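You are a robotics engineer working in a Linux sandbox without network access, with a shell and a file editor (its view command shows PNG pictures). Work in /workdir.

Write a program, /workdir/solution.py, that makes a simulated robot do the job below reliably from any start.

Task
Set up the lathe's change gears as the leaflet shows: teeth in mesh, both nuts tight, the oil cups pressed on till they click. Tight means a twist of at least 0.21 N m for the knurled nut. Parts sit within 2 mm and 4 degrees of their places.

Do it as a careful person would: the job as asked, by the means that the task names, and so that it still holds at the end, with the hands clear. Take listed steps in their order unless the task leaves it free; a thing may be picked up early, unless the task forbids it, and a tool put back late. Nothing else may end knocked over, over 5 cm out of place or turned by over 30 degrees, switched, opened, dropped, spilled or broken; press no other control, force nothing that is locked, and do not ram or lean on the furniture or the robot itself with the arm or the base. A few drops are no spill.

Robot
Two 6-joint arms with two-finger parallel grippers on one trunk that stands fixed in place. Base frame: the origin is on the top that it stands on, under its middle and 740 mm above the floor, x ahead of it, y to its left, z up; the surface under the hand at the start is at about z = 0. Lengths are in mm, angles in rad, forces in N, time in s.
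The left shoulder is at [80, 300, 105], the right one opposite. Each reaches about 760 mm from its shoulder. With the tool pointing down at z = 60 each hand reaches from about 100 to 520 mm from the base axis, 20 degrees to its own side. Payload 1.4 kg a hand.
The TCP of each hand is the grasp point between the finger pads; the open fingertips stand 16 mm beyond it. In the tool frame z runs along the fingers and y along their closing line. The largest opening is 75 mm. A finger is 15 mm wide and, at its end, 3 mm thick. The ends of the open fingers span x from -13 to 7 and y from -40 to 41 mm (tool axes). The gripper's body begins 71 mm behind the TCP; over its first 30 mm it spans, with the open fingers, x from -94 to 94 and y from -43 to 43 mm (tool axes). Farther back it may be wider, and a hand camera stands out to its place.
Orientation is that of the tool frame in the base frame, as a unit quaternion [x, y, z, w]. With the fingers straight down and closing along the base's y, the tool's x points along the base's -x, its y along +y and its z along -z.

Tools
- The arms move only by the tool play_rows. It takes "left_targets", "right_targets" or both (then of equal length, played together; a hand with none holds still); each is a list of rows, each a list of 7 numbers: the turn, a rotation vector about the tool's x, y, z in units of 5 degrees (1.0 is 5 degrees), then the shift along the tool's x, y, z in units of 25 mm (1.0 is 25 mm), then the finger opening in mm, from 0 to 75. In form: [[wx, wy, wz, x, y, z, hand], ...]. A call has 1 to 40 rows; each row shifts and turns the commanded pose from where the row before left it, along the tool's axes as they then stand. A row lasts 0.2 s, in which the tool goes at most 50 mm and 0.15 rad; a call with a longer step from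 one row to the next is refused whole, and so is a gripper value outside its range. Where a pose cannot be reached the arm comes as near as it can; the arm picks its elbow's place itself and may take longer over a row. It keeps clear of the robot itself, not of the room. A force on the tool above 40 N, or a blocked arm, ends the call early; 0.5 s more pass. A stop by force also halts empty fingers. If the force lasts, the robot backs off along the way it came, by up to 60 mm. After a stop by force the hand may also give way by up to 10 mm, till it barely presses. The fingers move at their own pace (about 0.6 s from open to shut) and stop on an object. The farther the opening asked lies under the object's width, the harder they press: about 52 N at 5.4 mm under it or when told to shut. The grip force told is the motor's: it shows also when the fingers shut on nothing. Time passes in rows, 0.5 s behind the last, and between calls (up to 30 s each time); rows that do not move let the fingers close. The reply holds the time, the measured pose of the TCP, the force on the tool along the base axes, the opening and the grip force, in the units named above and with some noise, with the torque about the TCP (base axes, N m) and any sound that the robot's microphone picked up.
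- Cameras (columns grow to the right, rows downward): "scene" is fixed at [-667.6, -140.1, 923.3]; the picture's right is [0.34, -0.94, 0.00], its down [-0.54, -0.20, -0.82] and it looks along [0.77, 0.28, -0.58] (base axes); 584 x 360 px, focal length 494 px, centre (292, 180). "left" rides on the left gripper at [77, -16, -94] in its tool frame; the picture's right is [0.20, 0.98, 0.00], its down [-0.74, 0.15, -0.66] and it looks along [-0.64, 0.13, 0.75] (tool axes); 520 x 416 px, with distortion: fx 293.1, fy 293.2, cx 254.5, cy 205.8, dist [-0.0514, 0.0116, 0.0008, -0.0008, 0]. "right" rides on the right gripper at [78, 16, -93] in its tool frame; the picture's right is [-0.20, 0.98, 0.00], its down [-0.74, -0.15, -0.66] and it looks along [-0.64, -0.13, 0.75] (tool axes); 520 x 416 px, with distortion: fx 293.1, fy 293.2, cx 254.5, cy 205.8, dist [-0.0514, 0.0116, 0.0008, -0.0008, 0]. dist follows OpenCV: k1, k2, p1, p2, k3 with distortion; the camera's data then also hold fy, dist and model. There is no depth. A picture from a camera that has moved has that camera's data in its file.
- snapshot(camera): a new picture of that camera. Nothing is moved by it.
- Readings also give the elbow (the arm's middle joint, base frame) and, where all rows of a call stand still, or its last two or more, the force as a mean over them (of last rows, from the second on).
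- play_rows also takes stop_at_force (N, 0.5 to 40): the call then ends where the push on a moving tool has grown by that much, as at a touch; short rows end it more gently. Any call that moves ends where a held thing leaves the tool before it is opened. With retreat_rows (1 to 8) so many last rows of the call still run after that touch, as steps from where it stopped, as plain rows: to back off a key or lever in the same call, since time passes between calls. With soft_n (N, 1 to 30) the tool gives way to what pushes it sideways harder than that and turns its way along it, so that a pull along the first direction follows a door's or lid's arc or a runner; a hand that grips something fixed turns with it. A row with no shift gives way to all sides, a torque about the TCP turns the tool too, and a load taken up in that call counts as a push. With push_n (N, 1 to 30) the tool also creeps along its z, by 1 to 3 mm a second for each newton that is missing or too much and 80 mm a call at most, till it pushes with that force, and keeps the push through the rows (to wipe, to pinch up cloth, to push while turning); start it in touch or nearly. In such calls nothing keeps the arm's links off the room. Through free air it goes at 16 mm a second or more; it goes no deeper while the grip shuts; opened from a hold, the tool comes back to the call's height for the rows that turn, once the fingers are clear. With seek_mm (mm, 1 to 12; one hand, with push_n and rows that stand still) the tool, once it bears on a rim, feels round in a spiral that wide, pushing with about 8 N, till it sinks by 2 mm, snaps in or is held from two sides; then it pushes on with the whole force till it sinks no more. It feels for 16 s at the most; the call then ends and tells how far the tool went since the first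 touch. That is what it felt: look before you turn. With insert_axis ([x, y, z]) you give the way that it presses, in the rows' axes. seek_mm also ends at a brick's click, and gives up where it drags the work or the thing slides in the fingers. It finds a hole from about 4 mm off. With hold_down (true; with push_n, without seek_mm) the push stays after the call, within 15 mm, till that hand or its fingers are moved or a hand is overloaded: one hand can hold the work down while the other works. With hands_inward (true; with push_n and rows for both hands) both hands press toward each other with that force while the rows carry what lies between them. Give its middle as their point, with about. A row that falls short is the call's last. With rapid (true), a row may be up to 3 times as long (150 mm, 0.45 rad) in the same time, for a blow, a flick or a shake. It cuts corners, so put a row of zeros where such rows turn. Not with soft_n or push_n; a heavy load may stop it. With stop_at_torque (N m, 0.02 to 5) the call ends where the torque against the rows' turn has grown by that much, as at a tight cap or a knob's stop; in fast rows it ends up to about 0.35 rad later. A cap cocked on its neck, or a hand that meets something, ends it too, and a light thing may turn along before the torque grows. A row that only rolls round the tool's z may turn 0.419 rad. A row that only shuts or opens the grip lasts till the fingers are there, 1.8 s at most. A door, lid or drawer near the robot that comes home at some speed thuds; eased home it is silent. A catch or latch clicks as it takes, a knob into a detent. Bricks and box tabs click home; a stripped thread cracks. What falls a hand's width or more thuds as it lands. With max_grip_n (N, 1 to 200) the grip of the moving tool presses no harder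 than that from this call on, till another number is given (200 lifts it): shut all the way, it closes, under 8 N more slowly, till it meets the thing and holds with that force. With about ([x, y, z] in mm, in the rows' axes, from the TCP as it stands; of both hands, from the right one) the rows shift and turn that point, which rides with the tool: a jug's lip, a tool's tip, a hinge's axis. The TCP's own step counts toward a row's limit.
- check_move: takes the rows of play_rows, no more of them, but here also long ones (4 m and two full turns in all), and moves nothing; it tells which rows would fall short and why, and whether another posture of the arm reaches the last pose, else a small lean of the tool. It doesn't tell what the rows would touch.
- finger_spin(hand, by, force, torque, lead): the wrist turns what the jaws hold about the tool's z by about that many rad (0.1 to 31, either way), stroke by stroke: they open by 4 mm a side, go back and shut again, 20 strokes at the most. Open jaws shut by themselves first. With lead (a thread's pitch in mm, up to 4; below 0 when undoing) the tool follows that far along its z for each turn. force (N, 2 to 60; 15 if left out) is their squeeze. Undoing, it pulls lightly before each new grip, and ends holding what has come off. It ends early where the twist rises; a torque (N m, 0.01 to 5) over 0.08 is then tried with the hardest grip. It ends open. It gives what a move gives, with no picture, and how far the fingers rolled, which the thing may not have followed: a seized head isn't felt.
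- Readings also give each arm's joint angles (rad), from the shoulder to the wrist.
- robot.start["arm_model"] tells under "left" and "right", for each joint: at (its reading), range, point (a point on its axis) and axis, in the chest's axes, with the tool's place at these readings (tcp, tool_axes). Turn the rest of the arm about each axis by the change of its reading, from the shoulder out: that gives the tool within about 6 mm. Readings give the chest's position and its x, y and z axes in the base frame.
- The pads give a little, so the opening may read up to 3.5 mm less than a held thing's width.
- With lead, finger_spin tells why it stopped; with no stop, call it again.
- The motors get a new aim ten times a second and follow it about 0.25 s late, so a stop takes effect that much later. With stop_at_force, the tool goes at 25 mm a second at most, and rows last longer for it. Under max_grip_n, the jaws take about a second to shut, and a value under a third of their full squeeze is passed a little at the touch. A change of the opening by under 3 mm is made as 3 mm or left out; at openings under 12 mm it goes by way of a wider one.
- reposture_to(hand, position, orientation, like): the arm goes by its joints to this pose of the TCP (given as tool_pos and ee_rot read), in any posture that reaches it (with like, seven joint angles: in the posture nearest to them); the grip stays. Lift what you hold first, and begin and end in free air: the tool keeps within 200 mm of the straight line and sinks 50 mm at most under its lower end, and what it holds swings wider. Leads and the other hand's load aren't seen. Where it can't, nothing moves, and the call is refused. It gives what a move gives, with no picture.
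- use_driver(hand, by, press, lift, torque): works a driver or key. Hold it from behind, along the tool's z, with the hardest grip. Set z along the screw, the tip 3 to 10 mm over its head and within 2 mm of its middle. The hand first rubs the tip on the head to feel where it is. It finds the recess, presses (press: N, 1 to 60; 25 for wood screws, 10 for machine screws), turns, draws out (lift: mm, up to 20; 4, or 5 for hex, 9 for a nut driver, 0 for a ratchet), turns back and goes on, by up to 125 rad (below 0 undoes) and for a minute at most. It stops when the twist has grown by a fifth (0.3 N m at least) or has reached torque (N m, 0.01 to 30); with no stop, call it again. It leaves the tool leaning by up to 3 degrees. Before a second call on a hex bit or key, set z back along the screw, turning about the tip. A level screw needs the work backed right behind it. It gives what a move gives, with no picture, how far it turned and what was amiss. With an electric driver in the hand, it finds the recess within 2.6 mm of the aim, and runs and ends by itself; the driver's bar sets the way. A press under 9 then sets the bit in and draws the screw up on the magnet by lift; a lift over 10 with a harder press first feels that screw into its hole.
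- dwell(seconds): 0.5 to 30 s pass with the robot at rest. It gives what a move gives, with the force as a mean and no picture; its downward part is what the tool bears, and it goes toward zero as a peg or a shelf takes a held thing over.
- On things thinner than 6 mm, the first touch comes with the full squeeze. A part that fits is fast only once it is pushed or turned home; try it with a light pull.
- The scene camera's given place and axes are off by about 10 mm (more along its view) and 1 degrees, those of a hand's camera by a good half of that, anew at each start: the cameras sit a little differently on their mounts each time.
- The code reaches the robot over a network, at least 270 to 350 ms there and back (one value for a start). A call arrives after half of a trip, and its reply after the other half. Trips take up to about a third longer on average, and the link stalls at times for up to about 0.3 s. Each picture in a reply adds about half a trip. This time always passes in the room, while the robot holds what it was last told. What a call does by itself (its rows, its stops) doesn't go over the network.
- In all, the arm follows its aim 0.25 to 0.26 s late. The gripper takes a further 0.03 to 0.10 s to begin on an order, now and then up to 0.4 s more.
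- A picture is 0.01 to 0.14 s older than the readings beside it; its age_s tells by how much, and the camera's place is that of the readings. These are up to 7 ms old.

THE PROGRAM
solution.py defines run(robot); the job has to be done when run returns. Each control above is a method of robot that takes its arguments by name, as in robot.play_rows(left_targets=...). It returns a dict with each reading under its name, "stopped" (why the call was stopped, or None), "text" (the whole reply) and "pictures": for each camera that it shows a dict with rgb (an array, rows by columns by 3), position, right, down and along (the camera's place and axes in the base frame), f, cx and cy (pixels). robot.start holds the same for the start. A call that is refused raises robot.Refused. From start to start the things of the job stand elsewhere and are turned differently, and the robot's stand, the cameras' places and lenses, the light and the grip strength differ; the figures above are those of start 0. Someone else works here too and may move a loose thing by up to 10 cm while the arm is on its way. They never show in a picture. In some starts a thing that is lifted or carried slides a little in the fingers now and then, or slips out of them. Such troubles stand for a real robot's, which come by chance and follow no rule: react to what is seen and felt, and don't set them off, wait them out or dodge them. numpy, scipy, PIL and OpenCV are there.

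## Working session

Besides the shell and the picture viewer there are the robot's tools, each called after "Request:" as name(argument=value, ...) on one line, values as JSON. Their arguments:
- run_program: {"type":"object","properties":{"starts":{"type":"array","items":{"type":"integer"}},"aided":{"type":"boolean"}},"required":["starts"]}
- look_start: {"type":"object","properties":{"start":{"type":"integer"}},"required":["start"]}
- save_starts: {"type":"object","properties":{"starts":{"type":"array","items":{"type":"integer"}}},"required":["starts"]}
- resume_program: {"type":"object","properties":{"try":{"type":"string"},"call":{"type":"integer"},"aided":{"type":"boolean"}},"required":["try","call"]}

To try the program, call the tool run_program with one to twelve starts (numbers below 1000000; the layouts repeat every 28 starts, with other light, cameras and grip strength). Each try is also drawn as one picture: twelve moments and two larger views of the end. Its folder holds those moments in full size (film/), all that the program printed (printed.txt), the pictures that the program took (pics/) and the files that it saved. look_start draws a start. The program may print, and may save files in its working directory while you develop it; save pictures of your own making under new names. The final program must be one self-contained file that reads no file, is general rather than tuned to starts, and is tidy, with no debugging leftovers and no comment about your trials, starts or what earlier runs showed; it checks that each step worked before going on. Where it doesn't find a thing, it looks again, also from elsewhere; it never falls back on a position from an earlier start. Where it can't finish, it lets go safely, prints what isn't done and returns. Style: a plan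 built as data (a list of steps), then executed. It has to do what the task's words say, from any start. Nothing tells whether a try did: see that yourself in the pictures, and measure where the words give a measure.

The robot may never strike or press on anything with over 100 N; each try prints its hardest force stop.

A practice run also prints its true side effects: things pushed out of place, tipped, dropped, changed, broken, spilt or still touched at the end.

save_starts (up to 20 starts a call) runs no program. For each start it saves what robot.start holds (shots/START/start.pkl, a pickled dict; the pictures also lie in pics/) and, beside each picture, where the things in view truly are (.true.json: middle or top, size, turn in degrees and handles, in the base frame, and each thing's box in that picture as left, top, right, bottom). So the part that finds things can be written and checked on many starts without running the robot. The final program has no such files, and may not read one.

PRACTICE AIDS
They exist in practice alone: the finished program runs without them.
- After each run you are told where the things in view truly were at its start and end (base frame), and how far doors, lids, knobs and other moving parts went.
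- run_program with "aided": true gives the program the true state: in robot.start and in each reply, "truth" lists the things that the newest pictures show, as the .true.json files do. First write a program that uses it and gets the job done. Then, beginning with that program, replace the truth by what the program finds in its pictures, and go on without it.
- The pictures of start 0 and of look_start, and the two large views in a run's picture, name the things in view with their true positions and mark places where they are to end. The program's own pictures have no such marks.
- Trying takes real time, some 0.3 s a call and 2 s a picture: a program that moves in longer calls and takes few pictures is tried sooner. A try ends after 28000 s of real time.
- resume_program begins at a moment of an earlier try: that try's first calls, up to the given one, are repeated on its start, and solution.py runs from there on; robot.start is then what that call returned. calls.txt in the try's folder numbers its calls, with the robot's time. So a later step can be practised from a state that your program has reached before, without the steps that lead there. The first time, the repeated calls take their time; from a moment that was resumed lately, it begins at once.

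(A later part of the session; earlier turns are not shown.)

```bash
cd /workdir; ls; wc -l src/*
```

```text
allt.pkl
build.py
dev
exp
lg.sh
lib.py
pics
runs
sheet.py
shots
solution.py
src
start0
summ.py
summ2.py
view
  160 src/01_math.py
  161 src/02_kit.py
  326 src/03_picture.py
   68 src/04_room.py
   46 src/05_belief.py
  229 src/06_arm.py
  247 src/07_bench.py
  118 src/08_route.py
  125 src/09_survey.py
  182 src/10_fetch.py
  253 src/11_fitting.py
   43 src/12_plan.py
 1958 total
```

```bash
cd /workdir; cat src/01_math* src/02_kit*
```

```text
import contextlib
import functools
import itertools
from dataclasses import dataclass, field

import cv2
import numpy as np
from scipy.spatial.transform import Rotation

UP = np.array([0.0, 0.0, 1.0])


# ---------------------------------------------------------------- poses

def turn(vector):
    """The rotation matrix of a rotation vector."""
    return cv2.Rodrigues(np.asarray(vector, float))[0]


def turn_of(matrix):
    """The rotation vector of a rotation matrix."""
    return Rotation.from_matrix(matrix).as_rotvec()


def pose(position=(0, 0, 0), rotation=None):
    """A 4 x 4 pose."""
    result = np.eye(4)
    result[:3, 3] = position
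    if rotation is not None:
        result[:3, :3] = rotation
    return result


def upright(x, y, z=0.0, yaw=0.0):
    return pose((x, y, z), turn(UP * yaw))


def inverse(frame):
    return pose(-frame[:3, :3].T @ frame[:3, 3], frame[:3, :3].T)


def apply(frame, points):
    return np.asarray(points, float) @ frame[:3, :3].T + frame[:3, 3]


def twisted(frame, twist):
    """The pose after a turn and a shift (six numbers) in its own axes."""
    return frame @ pose(twist[3:], turn(twist[:3]))


def twist_between(first, second):
    step = inverse(first) @ second
    return np.r_[turn_of(step[:3, :3]), step[:3, 3]]


def shifted(frame, shift):
    return pose(shift) @ frame


def skew(vector):
    return np.cross(np.eye(3), vector)


def adjoint(frame):
    """Takes a twist in the frame's own axes to the axes that the frame is given in."""
    rotation = frame[:3, :3]
    return np.block([[rotation, np.zeros((3, 3))], [skew(frame[:3, 3]) @ rotation, rotation]])


def unit(vectors):
    return vectors / np.maximum(np.linalg.norm(vectors, axis=-1, keepdims=True), 1e-9)


def wrap(angle, period=2 * np.pi):
    return (angle + period / 2) % period - period / 2


def direction(heading):
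    return np.array([np.cos(heading), np.sin(heading), 0.0])


def yaw_of(frame):
    return np.arctan2(frame[1, 0], frame[0, 0])


def lean_of(frame):
    """The angle between the frame's z and the vertical, in degrees."""
    return np.degrees(np.arccos(np.clip(frame[2, 2], -1, 1)))


def hand_axes(heading, tilt):
    """Tool axes with a level closing line, the fingers leaning by tilt toward heading (rad)."""
    return turn(UP * heading) @ turn([0, -tilt, 0]) @ np.diag([-1.0, 1.0, -1.0])


def heading_of(tool):
    return np.arctan2(-tool[0, 1], tool[1, 1])


# ---------------------------------------------------------------- kinematics

class Chain:
    """The six moving joints of one arm, from the robot's own arm model."""

    MOVING = [0, 1, 3, 4, 5, 6]
    SQUARE = np.array([0, 0, np.pi / 2, np.pi / 2, np.pi / 2, 0])

    def __init__(self, model, chest):
        self.home = np.array(model["at"])[self.MOVING]
        self.limits = np.array(model["range"])[self.MOVING]
        self.points = np.array(model["point"])[self.MOVING] + chest
        self.axes = unit(np.array(model["axis"])[self.MOVING])
        self.tool = pose(np.array(model["tcp"]) + chest,
                         Rotation.from_matrix(np.array(model["tool_axes"]).T).as_matrix())
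        tool, points, axes = self.links(self.SQUARE)
        self.base = points[0]
        self.signs = np.sign([axes[0, 2], axes[4, 0], axes[5, 2]])
        wrist = np.array([points[5, 0], self.base[1], points[4, 2]])
        self.wrist_in_tool = apply(inverse(tool), wrist)
        self.square_axes = tool[:3, :3]
        self.shoulder, self.upper, self.fore, self.neck = (
            complex(v[0], v[2]) for v in
            (points[1] - self.base, points[2] - points[1], points[3] - points[2], wrist - points[3]))

    def links(self, q):
        """The tool's pose, and a point and the direction of each joint's axis."""
        frame, points, axes = np.eye(4), [], []
        for point, axis, angle in zip(self.points, self.axes, q - self.home):
            points.append(apply(frame, point))
            axes.append(frame[:3, :3] @ axis)
            rotation = turn(axis * angle)
            frame = frame @ pose(point - rotation @ point, rotation)
        return frame @ self.tool, np.array(points), np.array(axes)

    def forward(self, q):
        return self.links(q)[0]

    def joints(self, tool):
        """The joint angles of a tool pose, limits aside; None if the arm is too short."""
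        wrist = apply(tool, self.wrist_in_tool) - self.base
        swing = np.arctan2(wrist[1], wrist[0])
        r = turn(-UP * swing) @ tool[:3, :3] @ self.square_axes.T
        pitch = np.arctan2(r[0, 2], r[2, 2])
        side, roll = -np.arcsin(np.clip(r[1, 2], -1, 1)), np.arctan2(r[1, 0], r[1, 1])
        reach = complex(np.hypot(*wrist[:2]), wrist[2]) - self.neck * np.exp(-1j * pitch) - self.shoulder
        a, b = abs(self.upper), abs(self.fore)
        bend = (abs(reach) ** 2 - a * a - b * b) / (2 * a * b)
        if abs(bend) > 1:
            return None
        elbow = np.arccos(bend) + np.angle(self.fore / self.upper)
        lift = np.angle((self.upper + self.fore * np.exp(-1j * elbow)) / reach)
        return self.SQUARE + [self.signs[0] * swing, lift, elbow, pitch - lift - elbow,
                              self.signs[1] * side, self.signs[2] * roll]

    def margin(self, q):
        """How far the joints are from their limits and the elbow from straight (rad)."""
        if q is None:
            return -1.0
        straight = self.SQUARE[2] + np.angle(self.fore / self.upper)
        return min((q - self.limits[:, 0]).min(), (self.limits[:, 1] - q).min(), (q[2] - straight) / 3)


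# ---------------------------------------------------------------- the things

@dataclass(frozen=True)
class Kind:
    """The shape of one sort of thing, standing on z = 0 (mm)."""
    name: str
    colour: str
    rounds: tuple = ()      # upright cylinders: x, radius, bottom, top, bore radius
    slab: tuple = ()        # bottom, top, then for each end: x, half width, corner radius
    teeth: int = 0          # cut into the first of the rounds
    grip: tuple = ()        # width between the pads, lowest height for the fingertips
    mass: float = 0.02      # kg

    @property
    def height(self):
        return max([top for _, _, _, top, _ in self.rounds] + list(self.slab[1:2]))

    @property
    def radius(self):
        return float(np.hypot(*self.slab[3][:2])) if self.slab else self.rounds[0][1]

    @property
    def girth(self):
        """The radius of the largest circle inside its outline."""
        return self.slab[3][1] if self.slab else self.radius

    @property
    def middle(self):
        return UP * (self.slab[1] if self.slab else self.height / 2)


MODULE = 2.5
STUDS = {"A": -70.6, "B": -7.6, "C": 55.4}      # along the plate
TIPS = {"A": 105.7, "B": 91.5, "C": 105.7}


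def gear(name, colour, teeth, mass):
    rounds = (0, (teeth + 2) * MODULE / 2 - 0.2, 1, 12.5, 0), (0, 14.9, 12.5, 23.7, 9)
    return Kind(name, colour, rounds, teeth=teeth, grip=(30, 14.5), mass=mass)


def stud(name, neck):
    x, top = STUDS[name], TIPS[name]
    return (x, 15.5, 16.5, 18.7, 0), (x, 5.9, 18.7, 71, 0), (x, 4.9, 71, neck, 0), (x, 3.45, neck, top, 0)


PLATE = Kind("gear plate", "teal", stud("A", 89.6) + stud("B", 81.4) + stud("C", 89.6),
             slab=(1.7, 16.5, (-112.6, 50.5, 20.3), (112.2, 56.8, 30.5)))
BUSHING = Kind("bushing", "bronze", ((0, 13.8, 1, 3.4, 0), (0, 8.8, 3.4, 50.8, 6.1)), grip=(17.6, 26), mass=0.06)
STEEL = gear("steel gear", "steel", 18, 0.18)
IRON = gear("iron gear", "black", 32, 0.5)
BRASS = gear("brass gear", "brass", 16, 0.16)
FIBER = gear("fiber gear", "fiber", 34, 0.11)
SPACER = Kind("spacer", "blue", ((0, 13.8, 1, 23.7, 9),), grip=(27.5, 14))
BAR = Kind("tie bar", "red", tuple((x, 5, 8, 8, 5) for x in (-63, 0, 63)),
           slab=(0.8, 8, (-80, 12, 0.1), (80, 12, 0.1)), grip=(24, 1), mass=0.2)
WASHER = Kind("washer", "steel", ((0, 12.9, 1, 3.9, 5.2),), grip=(25.6, -2))
NUT = Kind("knurled nut", "black", ((0, 15.7, 1, 14.1, 5.1),), grip=(31.2, 3), mass=0.06)
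CUP = Kind("oil cup", "brass", ((0, 6.8, 1, 17.7, 0),), grip=(14, 7))
LEAFLET = Kind("leaflet", "white", slab=(-40, 0, (-213, 150, 0.1), (213, 150, 0.1)))
LEAFLET_LEAN = pose((0, 75, 130), turn([np.radians(60), 0, 0]))     # the sheet, from the middle of its foot
MAST = Kind("the robot's mast", "", ((0, 53, 0, 46, 0), (0, 46, 46, 65, 0), (0, 38, 65, 100, 0), (0, 27, 100, 800, 0)))
RACK_TOP = 15.0
RACK = Kind("rack", "", slab=(0, 6, (-160, 23, 0.1), (160, 23, 0.1)))
RIB = Kind("rib of the rack", "", slab=(0, RACK_TOP, (-6, 23, 0.1), (6, 23, 0.1)))


def ring(x, radius, z, angles):
    """Points of a level circle, with its direction at each."""
    cos, sin = np.cos(angles), np.sin(angles)
    return np.c_[x + radius * cos, radius * sin, z + 0 * cos], np.c_[-sin, cos, 0 * cos]


def stroke(start, end, count):
    """Points of a straight edge, with its direction at each."""
    start, end = np.asarray(start, float), np.asarray(end, float)
    along = (np.arange(count)[:, None] + 0.5) / count
    return start + (end - start) * along, np.tile(unit(end - start), (count, 1))


def slab_corners(slab, z):
    corners, (back, front) = [], slab[2:]
    for quarter, ((x, width, radius), side) in enumerate(((front, 1), (back, 1), (back, -1), (front, -1))):
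        angles = (quarter + np.linspace(0.05, 0.95, 7 if radius > 1 else 1)) * np.pi / 2
        corners.append(ring(x - np.sign(x) * radius, radius, z, angles)[0] + [0, side * (width - radius), 0])
    return np.vstack(corners)


def tooth_edges(kind):
    """The flanks and tips of the teeth round the upper face; a tooth points along x."""
    _, tip, _, face, _ = kind.rounds[0]
    middles = np.arange(kind.teeth) * 2 * np.pi / kind.teeth
    edges = [ring(0, tip, face, middles)]
    for side in (1, -1):
        points, across = ring(0, tip - MODULE, face, middles + side * 0.47 * np.pi / kind.teeth)
        edges.append((points, unit(points * [1, 1, 0]) * 0.94 - side * across * 0.34))
    return edges


def outline(kind, eye, teeth):
    """Points and directions of the edges that may show from an eye given in the thing's own frame."""
    edges = tooth_edges(kind) if teeth and kind.teeth else []
    for x, radius, bottom, top, bore in kind.rounds[bool(kind.teeth):]:
        facing = np.arctan2(eye[1], eye[0] - x)
        angles = facing + np.linspace(0, 2 * np.pi, 24 if radius > 6 or bore else 10, endpoint=False)
        end = top if eye[2] > (top + bottom) / 2 else bottom
        edges.append(ring(x, radius, end, angles))
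        if 0 < bore < radius:
            edges.append(ring(x, bore, end, angles))
        if top - bottom > 3:
            edges.append(ring(x, radius, top + bottom - end, angles))
        if top - bottom > 5:
            half = np.arccos(min(0.99, radius / np.hypot(eye[0] - x, eye[1])))
            for foot in ring(x, radius, 0, facing + np.array([half, -half]))[0]:
                edges.append(stroke(foot + UP * bottom, foot + UP * top, int(min(3 + (top - bottom) / 4, 10))))
    for z in kind.slab[:2]:
        corners = slab_corners(kind.slab, z)
        for start, end in zip(corners, np.roll(corners, -1, axis=0)):
            length = np.linalg.norm(end - start)
            if length > 1:
                edges.append(stroke(start, end, int(np.clip(length / 5, 1, 26))))
    return np.vstack([e[0] for e in edges]), np.vstack([e[1] for e in edges])


def solids(kind):
    """Clouds of points whose hulls make up the thing."""
    angles = np.linspace(0, 2 * np.pi, 16, endpoint=False)
    clouds = [np.vstack([slab_corners(kind.slab, z) for z in kind.slab[:2]])] if kind.slab else []
    for number, (x, radius, bottom, top, _) in enumerate(() if kind.slab else kind.rounds):
        radius -= 1.5 * bool(kind.teeth and not number)
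        clouds.append(np.vstack([ring(x, radius, z, angles)[0] for z in (bottom, top)]))
    return clouds


def crossing(starts, ways, low, high):
    """The stretch of each ray (0 at its start, 1 at its end) that lies between two levels."""
    ways = np.where(np.abs(ways) < 1e-6, 1e-6, ways)
    first, second = (low - starts) / ways, (high - starts) / ways
    return np.maximum(np.minimum(first, second), 0), np.minimum(np.maximum(first, second), 1)


def hides(kind, frame, points, eye, slack):
    """Which points the thing hides from the eye, when grown by slack."""
    starts, eye = apply(inverse(frame), points), apply(inverse(frame), eye)
    ways, hidden = eye - starts, np.zeros(len(points), bool)
    for number, (x, radius, bottom, top, _) in enumerate(kind.rounds):
        radius -= 2.25 * MODULE * bool(kind.teeth and not number and slack < 0)
        enter, leave = crossing(starts[:, 2], ways[:, 2], bottom - min(slack, 0), top + slack)
        flat, level = starts[:, :2] - [x, 0], ways[:, :2]
        nearest = np.clip(-(flat * level).sum(1) / ((level ** 2).sum(1) + 1e-9), enter, leave)
        hidden |= (leave > enter) & (top > bottom) & (
            np.linalg.norm(flat + nearest[:, None] * level, axis=1) < radius + slack)
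    if kind.slab:
        enter, leave = crossing(starts[:, 2], ways[:, 2], kind.slab[0] - min(slack, 0), kind.slab[1] + slack)
        corners = slab_corners(kind.slab, 0)
        outward = unit(np.cross(np.roll(corners, -1, axis=0) - corners, UP))
        enters, leaves = crossing(starts @ outward.T, ways @ outward.T, -1e4, (corners * outward).sum(1) + slack)
        hidden |= np.minimum(leave, leaves.min(1)) > np.maximum(enter, enters.max(1))
    return hidden
```

```bash
cd /workdir; cat src/03_picture* src/04_room* src/05_belief*
```

```text
# ---------------------------------------------------------------- pictures

# Ranges of log(red / green), log(blue / green) and log brightness, each less that of the wooden top.
COLOURS = {
    "teal": ((-2, -0.27), (0.08, 0.4), (-1.6, 0.5)),
    "blue": ((-2, -0.19), (0.29, 2), (-2.2, 0.5)),
    "red": ((0.4, 3), (0.03, 0.6), (-2, 0.5)),
    "fiber": ((0.11, 0.42), (-0.2, 0.13), (-2.2, 0.3)),
    "bronze": ((0.17, 0.8), (-3, -0.25), (-2.2, 1)),
    "brass": ((-0.08, 0.26), (-3, -0.25), (-2, 1)),
    "steel": ((-0.24, -0.04), (0.11, 0.38), (-0.95, 1.5)),
    "black": ((-0.24, -0.02), (0.1, 0.44), (-4, -0.6)),
    "white": ((-0.25, -0.04), (0.12, 0.5), (0.05, 2)),
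}
WOOD = np.array([0.12, -0.25, 4.9])


def tints(rgb):
    logs = np.log(cv2.GaussianBlur(rgb.astype(np.float32), (0, 0), 1.0) + 6)
    return np.dstack([logs[..., 0] - logs[..., 1], logs[..., 2] - logs[..., 1], logs.mean(2)])


def camera_of(data):
    """The pose that a picture reports for its camera."""
    axes = np.array([data["right"], data["down"], data["along"]]).T
    return pose(data["position"], Rotation.from_matrix(axes).as_matrix())


class Picture:
    """One picture, with the place of its camera and a mask of what is not hidden by the hand."""

    def __init__(self, data, camera):
        self.rgb, self.camera = np.asarray(data["rgb"]), camera
        self.focal = np.array([data["f"], data.get("fy", data["f"])])
        self.centre = np.array([data["cx"], data["cy"]])
        self.dist = np.array(data.get("dist", np.zeros(5)), float)
        self.clear = np.ones(self.rgb.shape[:2], bool)
        self.tints, self.wood, self.stains = tints(self.rgb), np.zeros(3), {}
        root = np.sqrt(self.rgb.astype(np.float32) + 4) * 22
        self.sharp, self.soft = (cv2.GaussianBlur(root, (0, 0), blur) for blur in (0.6, 1.2))

    @property
    def eye(self):
        return self.camera[:3, 3]

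    def depth(self, points):
        return (points - self.eye) @ self.camera[:3, 2]

    def project(self, points):
        local = (np.atleast_2d(points) - self.eye) @ self.camera[:3, :3]
        x, y = np.clip(local[:, :2] / np.maximum(local[:, 2:], 1), -2.5, 2.5).T
        k1, k2, p1, p2 = self.dist[:4]
        square = x * x + y * y
        scale = 1 + k1 * square + k2 * square ** 2
        return np.c_[x * scale + 2 * p1 * x * y + p2 * (square + 2 * x * x),
                     y * scale + 2 * p2 * x * y + p1 * (square + 2 * y * y)] * self.focal + self.centre

    def on_level(self, pixels, z):
        """Where the rays of these pixels meet a level plane; far off if they do not."""
        flat = (np.atleast_2d(pixels) - self.centre) / self.focal
        flat = cv2.undistortPoints(flat[None].astype(np.float64), np.eye(3), self.dist).reshape(-1, 2)
        rays = np.c_[flat, np.ones(len(flat))] @ self.camera[:3, :3].T
        return self.eye + rays * ((z - self.eye[2]) / np.minimum(rays[:, 2], -1e-3))[:, None]

    def frames(self, points):
        pixels = self.project(points)
        inside = (pixels > 4) & (pixels < np.array(self.clear.shape[::-1]) - 5)
        return inside.all(1) & (self.depth(np.atleast_2d(points)) > 30)

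    def shows(self, points):
        inside = self.frames(points)
        column, row = np.round(self.project(points)[inside]).astype(int).T
        inside[inside] = self.clear[row, column]
        return inside

    def cover(self, clouds, grow):
        """Masks the hulls of clouds of points."""
        mask = np.zeros(self.clear.shape, np.uint8)
        for cloud in clouds:
            if (self.depth(cloud) > 10).all():
                cv2.fillConvexPoly(mask, cv2.convexHull(np.round(self.project(cloud)).astype(np.int32)), 1)
        self.clear &= cv2.dilate(mask, np.ones((2 * grow + 1,) * 2, np.uint8)) == 0

    def cover_balls(self, balls):
        mask, depths = np.zeros(self.clear.shape, np.uint8), self.depth(balls[:, :3])
        for pixel, depth, radius in zip(self.project(balls[:, :3]), depths, balls[:, 3]):
            if depth > 1.5 * radius:
                cv2.circle(mask, np.round(pixel).astype(int).tolist(), int(self.focal[0] * radius / depth), 1, -1)
        self.clear &= mask == 0

    def wood_tint(self):
        """The middle tint of what looks like the wooden top; None if little does."""
        tint = self.tints[::4, ::4][self.clear[::4, ::4]]
        wooden = (tint[:, 0] > 0.02) & (tint[:, 0] < 0.3) & (tint[:, 1] < -0.1) & (tint[:, 1] > -0.5)
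        return np.median(tint[wooden], axis=0) if wooden.mean() > 0.15 else None

    def stain(self, colour):
        """How well each pixel agrees with a colour, from 0 to 1."""
        if colour not in self.stains:
            agreement = np.ones(self.clear.shape, np.float32)
            for values, (low, high), soft in zip(np.moveaxis(self.tints - self.wood, 2, 0),
                                                 COLOURS[colour], (0.08, 0.1, 0.3)):
                agreement *= np.clip(np.minimum(values - low, high - values) / soft + 0.5, 0, 1)
            self.stains[colour] = agreement
        return self.stains[colour]

    def sample(self, colour, points):
        """How well the picture agrees with a colour at points; 0 where it does not show them."""
        shown, values = self.shows(points), np.zeros(len(points), np.float32)
        column, row = np.round(self.project(points[shown])).astype(int).T
        values[shown] = self.stain(colour)[row, column]
        return values

    def edges(self, pixels, normals, reach, brighter=False):
        """The offset along each normal of the most likely edge, and whether there is one."""
        span = np.ceil(reach.max()) + 1
        steps = np.arange(-span, span + 0.1, 0.5)
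        places = (pixels[:, None] + steps[None, :, None] * normals[:, None]).astype(np.float32)
        values = cv2.remap(self.sharp if span < 8 else self.soft, places[..., 0], places[..., 1],
                           cv2.INTER_LINEAR, borderMode=cv2.BORDER_REPLICATE)
        change = values[:, 2:] - values[:, :-2]
        slope = np.maximum(change.sum(2), 0) / np.sqrt(3) if brighter else np.linalg.norm(change, axis=2)
        peak = (slope[:, 1:-1] >= slope[:, 2:]) & (slope[:, 1:-1] > slope[:, :-2])
        merit = np.sqrt(slope[:, 1:-1]) * peak * np.exp(-(steps[2:-2] / reach[:, None]) ** 2)
        best, each = merit.argmax(1) + 1, np.arange(len(pixels))
        before, at, after = (slope[each, best + k] for k in (-1, 0, 1))
        offset = steps[best + 1] + np.clip(0.25 * (before - after) / np.minimum(before - 2 * at + after, -1e-6), -0.5, 0.5)
        return offset, (at > 6) & peak.any(1) & (np.abs(offset) < reach + 0.5)


def match(picture, kind, frame, reach):
    """Slides a thing's silhouette over the pixels of its colour: the best score, and the frame there."""
    clouds = [apply(frame, cloud) for cloud in solids(kind)]
    if min(picture.depth(cloud).min() for cloud in clouds) < 20:
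        return 0.0, frame
    hulls = [picture.project(cloud) for cloud in clouds]
    low, high = np.vstack(hulls).min(0), np.vstack(hulls).max(0)
    scale = min(1.0, 48 / (high - low).max())
    rim = int(np.clip(0.14 * (high - low).min() * scale, 2, 5))
    corner = np.floor(low - (rim + 1) / scale)
    size = np.ceil((high - corner) * scale).astype(int) + rim + 2
    inside = np.zeros(size[::-1], np.uint8)
    for hull in hulls:
        cv2.fillConvexPoly(inside, cv2.convexHull(np.round((hull - corner) * scale * 8).astype(np.int32)), 1, shift=3)
    around = cv2.dilate(inside, cv2.getStructuringElement(cv2.MORPH_ELLIPSE, (2 * rim + 1,) * 2)) - inside
    room = int(reach * scale * picture.focal[0] / picture.depth(frame[:3, 3])) + 2
    window = np.c_[np.eye(2) * scale, room - corner * scale]
    clear = cv2.warpAffine(picture.clear.astype(np.float32), window, tuple(size + 2 * room))
    stain = cv2.warpAffine(picture.stain(kind.colour), window, tuple(size + 2 * room)) * clear
    inner, outer = (cv2.matchTemplate(stain, part, cv2.TM_CCORR)
                    / np.maximum(cv2.matchTemplate(clear, part, cv2.TM_CCORR), share * part.sum())
                    for part, share in ((inside.astype(np.float32), 0.7), (around.astype(np.float32), 0.3)))
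    _, score, _, best = cv2.minMaxLoc(inner - outer)
    middle = apply(frame, kind.middle)
    pixel = picture.project(middle) + (np.array(best) - room) / scale
    return score, shifted(frame, picture.on_level(pixel, middle[2])[0] - middle)


def blots(picture, kind, reach):
    """The places on the table, within reach of the camera, that have a blot of this kind's colour and size."""
    steps = np.arange(-reach, reach + 1, 3.0)
    places = grid(steps, steps, kind.height / 2) + picture.eye * [1, 1, 0]
    plan = picture.sample(kind.colour, places).reshape(len(steps), -1)
    contrast = cv2.GaussianBlur(plan, (0, 0), kind.radius / 7) - cv2.GaussianBlur(plan, (0, 0), kind.radius / 2)
    peaks = (contrast > 0.18) & (contrast == cv2.dilate(contrast, np.ones((int(kind.radius / 3) * 2 + 3,) * 2)))
    return [upright(x, y) for x, y, _ in places[peaks.ravel()][np.argsort(-contrast[peaks])[:12]]]


def vote(pictures, colour, inside, outside, around, reaches):
    """Places a large thing so that its inside points have its colour and its outside points have not.

    It is sought within reaches (x, y, yaw) of a frame. Returns the best frame and its score.
    """
    points = np.vstack([inside, outside])
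    gain = np.r_[np.full(len(inside), 1 / len(inside)), np.full(len(outside), -1 / len(outside))]
    chance = np.r_[np.full(len(inside), 0.3), np.zeros(len(outside))]
    random = np.random.default_rng(0)
    guesses = random.uniform(-1, 1, (4000, 3)) * reaches
    for step in (30, 20, 12, 8, 4, 2, 1):
        flat = (points[:, 0] + 1j * points[:, 1]) * np.exp(1j * guesses[:, 2:]) + guesses[:, :1] + 1j * guesses[:, 1:2]
        places = apply(around, np.c_[flat.real.ravel(), flat.imag.ravel(), np.tile(points[:, 2], len(guesses))])
        scores = np.zeros(len(guesses))
        for picture in pictures:
            values, shown = (each.reshape(flat.shape) for each in (picture.sample(colour, places), picture.shows(places)))
            scores += ((values - chance) * shown) @ gain
        best = guesses[np.argsort(-scores)[:30]]
        guesses = np.vstack([best] + [best + random.normal(size=best.shape) * [step, step, step / 150] for _ in range(16)])
        guesses = np.clip(guesses, np.negative(reaches), reaches)
    return around @ upright(*best[0, :2], 0, best[0, 2]), scores.max()


def grid(xs, ys, z):
    return np.stack(np.meshgrid(xs, ys, [z], indexing="ij"), axis=-1).reshape(-1, 3).astype(float)


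def vote_plate(pictures, around, reach):
    along = np.linspace(-95, 95, 7)
    outside = np.vstack([grid(along, (-72, 72), 8), grid((-130, 130), (-35, 0, 35), 8)])
    return vote(pictures, PLATE.colour, grid(along, (-40, -20, 20, 40), 16.5), outside, around, (reach, reach, 1.7))


def vote_bar(pictures, around, reach):
    along = np.linspace(-72, 72, 8)
    outside = np.vstack([grid(along, (-24, 24), 19), grid((-92, 92), (-6, 0, 6), 19)])
    return vote(pictures, BAR.colour, grid(along, (-7, 7), 22), outside, around, (reach, reach, 1.7))


def vote_leaflet(pictures, around):
    along = np.linspace(-200, 200, 9)
    inside = apply(LEAFLET_LEAN, grid(along, (-140, -90, -30), 0))
    outside = np.vstack([apply(LEAFLET_LEAN, grid((-228, 228), np.linspace(-145, -80, 5), 0)), grid(along, (-15, -40), 0)])
    return vote(pictures, LEAFLET.colour, inside, outside, around, (200, 100, 0.5))


def nudged(frame, twist):
    """The frame after a turn about its origin and a shift, both in the base's axes."""
    return pose(frame[:3, 3] + twist[3:], turn(twist[:3]) @ frame[:3, :3])


def nudge_between(first, second):
    return np.r_[turn_of(second[:3, :3] @ first[:3, :3].T), second[:3, 3] - first[:3, 3]]


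@dataclass
class Fit:
    """Where a picture shows a thing, how surely, and what share of its edges were found."""
    frame: np.ndarray
    information: np.ndarray
    pull: np.ndarray
    quality: float
    count: int


def fit_edges(picture, edges_of, frame, spread, reaches, brighter=False):
    """Moves a frame, within its spread, until its edges lie on those of the picture."""
    start, stiffness = frame, np.linalg.inv(spread)
    for reach in reaches:
        points, directions = edges_of(frame)
        if len(points) < 6:
            return Fit(start, np.zeros((6, 6)), np.zeros(6), 0.0, 0)
        pixels = picture.project(points)
        along = unit(picture.project(points + 0.1 * directions) - pixels)
        normals = np.c_[along[:, 1], -along[:, 0]]
        slopes = np.column_stack([((picture.project(points + 0.1 * axis) - pixels) * normals).sum(1) * 10
                                  for axis in np.eye(3)])
        slopes = np.c_[np.cross(points - frame[:3, 3], slopes), slopes]
        offsets, found = picture.edges(pixels, normals, np.full(len(points), float(reach)), brighter)
        step, drift = np.zeros(6), nudge_between(start, frame)
        for width in (reach / 2, reach / 3, reach / 4):
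            weights = found / (1 + ((offsets - slopes @ step) / width) ** 2) / (0.7 + reach / 5) ** 2
            information = slopes.T @ (weights[:, None] * slopes)
            step = np.linalg.solve(information + stiffness, slopes.T @ (weights * offsets) - stiffness @ drift)
        frame = nudged(frame, step)
    left = offsets - slopes @ step
    return Fit(frame, information, slopes.T @ (weights * left), np.mean(found & (np.abs(left) < 0.7)), len(points))


def fit_thing(picture, kind, frame, spread, reaches, others=(), teeth=False, shows=None):
    """Fits a thing's outline, less what it, the hand and the others (kind, frame) hide."""
    def edges_of(frame):
        points, directions = outline(kind, apply(inverse(frame), picture.eye), teeth)
        points, directions = apply(frame, points), directions @ frame[:3, :3].T
        shown = (shows or picture.shows)(points) & ~hides(kind, frame, points, picture.eye, -0.1)
        for other, place in others:
            shown[shown] = ~hides(other, place, points[shown], picture.eye, 1.0)
        return points[shown], directions[shown]
    return fit_edges(picture, edges_of, frame, spread, reaches)


def fit_best(picture, kind, starts, spread, reaches, others=(), shows=None):
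    """The best fit of a thing from several starting frames; a gear's teeth are fitted last."""
    def best(starts, spread, reaches, teeth):
        fits = [fit_thing(picture, kind, start, spread, reaches, others, teeth, shows) for start in starts]
        return max(fits, key=lambda fit: fit.quality * fit.count / (fit.count + 10))
    fit = best(starts, spread, reaches, False)
    if not kind.teeth:
        return fit
    spin = np.r_[fit.frame[:3, 2], 0, 0, 0] * 0.1
    phases = [fit.frame @ upright(0, 0, 0, phase * 2 * np.pi / kind.teeth) for phase in np.arange(-3, 3) / 6]
    return best(phases, spread + np.outer(spin, spin), (5, 4, 3, 2, 2), True)


def spread_of(lean, yaw, level, height):
    return np.diag(np.array([lean, lean, yaw, level, level, height]) ** 2)


# ---------------------------------------------------------------- the hand in its own camera

FINGER = np.array([(8.2, 2.3, 15.8), (9.1, 6.7, -12.9), (10, 20.7, -48.8), (10, 24, -75), (-46, 0, -75),
                   (-46.3, 1.4, -35.6), (-5.9, -0.3, 14.1), (6.5, 0, 16.2)])
FINGER_EDGES = ((0, 1, 10), (1, 2, 12), (7, 0, 2), (5, 6, 16), (6, 7, 4))


def finger_corners(gap, side):
    return (FINGER + [0, gap / 2, 0]) * [1, side, 1]


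def find_mount(picture, gap):
    """The camera's pose in the frame of the fingers, from a picture whose camera is given in that frame."""
    def edges_of(frame):
        edges = []
        for side, (first, last, count) in itertools.product((1, -1), FINGER_EDGES):
            start, end = finger_corners(gap, side)[[first, last][::side]]
            edges.append(stroke(0.88 * start + 0.12 * end, 0.12 * start + 0.88 * end, count))
        return apply(frame, np.vstack([e[0] for e in edges])), np.vstack([e[1] for e in edges]) @ frame[:3, :3].T
    lever = np.block([[np.eye(3), np.zeros((3, 3))], [skew(picture.eye), np.eye(3)]])
    spread = lever @ spread_of(0.02, 0.02, 12, 12) @ lever.T
    starts = [np.zeros(3)] + [picture.camera[:3, axis] * 8 * way for axis in (0, 1) for way in (1, -1)]
    best = max((fit_edges(picture, edges_of, pose(start), spread, (30, 20, 12, 8, 5, 3, 2, 2), brighter=True)
                for start in starts), key=lambda fit: fit.quality)
    return inverse(best.frame) @ picture.camera, best.quality


def mask_hand(picture, tool, gap):
    corners = [apply(tool, finger_corners(gap, side)) for side in (1, -1)]
    picture.cover([finger[part] for finger in corners for part in ([0, 1, 5, 6, 7], [1, 2, 3, 4, 5])], grow=3)
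    picture.clear[picture.clear.shape[0] * 5 // 6:] = False


def before_fingers(points, eye, gap):
    """Which points (tool frame) lie in front of the fingers or in sight between them."""
    share = np.maximum((11 - points[:, 0]) / (eye[0] - points[:, 0]), 0)
    passing = points[:, 1] + share * (eye[1] - points[:, 1])
    return (points[:, 0] > 11) | (np.maximum(np.abs(points[:, 1]), np.abs(passing)) < gap / 2 - 0.5)


# ---------------------------------------------------------------- room to move

def balls_along(start, end, radius):
    """A row of overlapping balls: x, y, z, radius."""
    count = int(np.linalg.norm(np.subtract(end, start)) / (1.3 * radius)) + 2
    return np.c_[np.linspace(start, end, count), np.full(count, radius)]


# Sections of a finger: z, half thickness, far edge, near edge.
FINGER_SECTIONS = ((14, 1.8, -7, 7), (8, 2.3, -12, 8), (1, 2.7, -18, 9), (-7, 3.2, -24, 9), (-16, 4.5, -31, 9),
                   (-27, 6.5, -39, 9), (-40, 9, -49, 10), (-60, 13, -95, 10))
FINGER_BALLS = np.vstack([balls_along((far + half, half, z), (near - half, half, z), half)
                          for z, half, far, near in FINGER_SECTIONS])
BODY_BALLS = np.vstack([balls_along((-74, y, -92), (-5, y, -92), 23) for y in (-21, 21)]
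                       + [balls_along((-44, 0, -115), (-44, 0, -185), 31)])
CAMERA_BALLS = np.vstack([[(85, 16, -103, 21)], balls_along((0, 0, -125), (72, 14, -118), 13)])


def hand_balls(gap, camera_side):
    """The hand in its own frame. Parts far from the fingertips are less sure, and so made larger."""
    finger = FINGER_BALLS + [0, gap / 2, 0, 0]
    balls = np.vstack([finger, finger * [1, -1, 1, 1], BODY_BALLS, CAMERA_BALLS * [1, camera_side, 1, 1]])
    balls[:, 3] += 0.05 * (14 - balls[:, 2])
    return balls


def placed(frame, balls):
    return np.c_[apply(frame, balls[:, :3]), balls[:, 3]]


@functools.cache
def thing_balls(kind):
    points = outline(kind, UP * 1000, teeth=False)[0][::2] if kind.slab else np.vstack(solids(kind))
    return np.c_[points, np.full(len(points), 2.0)]


def blocks_of(kind, frame):
    """A thing as rounded blocks: the frame of the middle, then three half sides and the corner radius."""
    blocks = [(frame @ pose((x, 0, (top + bottom) / 2)), (0, 0, (top - bottom) / 2, radius))
              for x, radius, bottom, top, _ in kind.rounds if top > bottom]
    if kind.slab:
        bottom, top, (_, _, corner), (length, width, _) = kind.slab
        blocks.append((frame @ pose(UP * (top + bottom) / 2), (length - corner, width - corner, (top - bottom) / 2, corner)))
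    return blocks


def rod(start, end, radius):
    """A round block from one point to another."""
    way = np.subtract(end, start)
    axes = Rotation.align_vectors([way], [UP])[0].as_matrix()
    return pose(np.add(start, end) / 2, axes), (0, 0, np.linalg.norm(way) / 2 + radius / 3, radius)


class Room:
    """Blocks to keep away from."""

    def __init__(self, blocks):
        self.inward = np.array([inverse(frame)[:3] for frame, _ in blocks])
        self.sizes = np.array([size for _, size in blocks], float)

    def clearance(self, balls):
        """The least distance between the balls and the blocks."""
        local = self.inward[:, :, :3] @ balls[:, :3].T + self.inward[:, :, 3:]
        beyond = np.abs(local) - self.sizes[:, :3, None]
        sideways = np.hypot(*np.maximum(beyond[:, :2], 0).swapaxes(0, 1)) - self.sizes[:, 3:]
        return (np.hypot(np.maximum(sideways, 0), np.maximum(beyond[:, 2], 0)) - balls[:, 3]).min()


# ---------------------------------------------------------------- what is believed

class Belief:
    """One Kalman filter over the errors of both arms and the places of all things."""

    def __init__(self):
        self.mean, self.spread = np.zeros(0), np.zeros((0, 0))

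    def add(self, sigmas):
        slot = slice(len(self.mean), len(self.mean) + len(sigmas))
        self.mean, self.spread = np.pad(self.mean, (0, len(sigmas))), np.pad(self.spread, (0, len(sigmas)))
        self.forget(slot, sigmas)
        return slot

    def forget(self, slot, sigmas):
        self.mean[slot] = self.spread[slot] = self.spread[:, slot] = 0
        self.spread[slot, slot] = np.diag(np.square(sigmas))

    def learn(self, slopes, noise, information, pull):
        shared = self.spread @ slopes.T
        gain = shared @ np.linalg.inv(np.eye(len(pull)) + information @ (slopes @ shared + noise))
        self.mean += gain @ pull
        self.spread -= gain @ information @ shared.T
        self.spread = (self.spread + self.spread.T) / 2


class Thing:
    """A thing on the table, in a hand or on the plate."""

    RESTING = (0.003, 0.003, 0.2, 20, 20, 0.3)
    UNSURE = (0.003, 0.003, 0.3, 50, 50, 0.3)

    def __init__(self, belief, kind, frame, sigmas=RESTING):
        self.belief, self.kind, self.anchor = belief, kind, frame
        self.trust, self.seen_from = 0.0, np.inf
        self.slot = belief.add(sigmas)

    @property
    def frame(self):
        return nudged(self.anchor, self.belief.mean[self.slot])

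    def put(self, frame, sigmas=RESTING):
        self.anchor = frame
        self.belief.forget(self.slot, sigmas)
```

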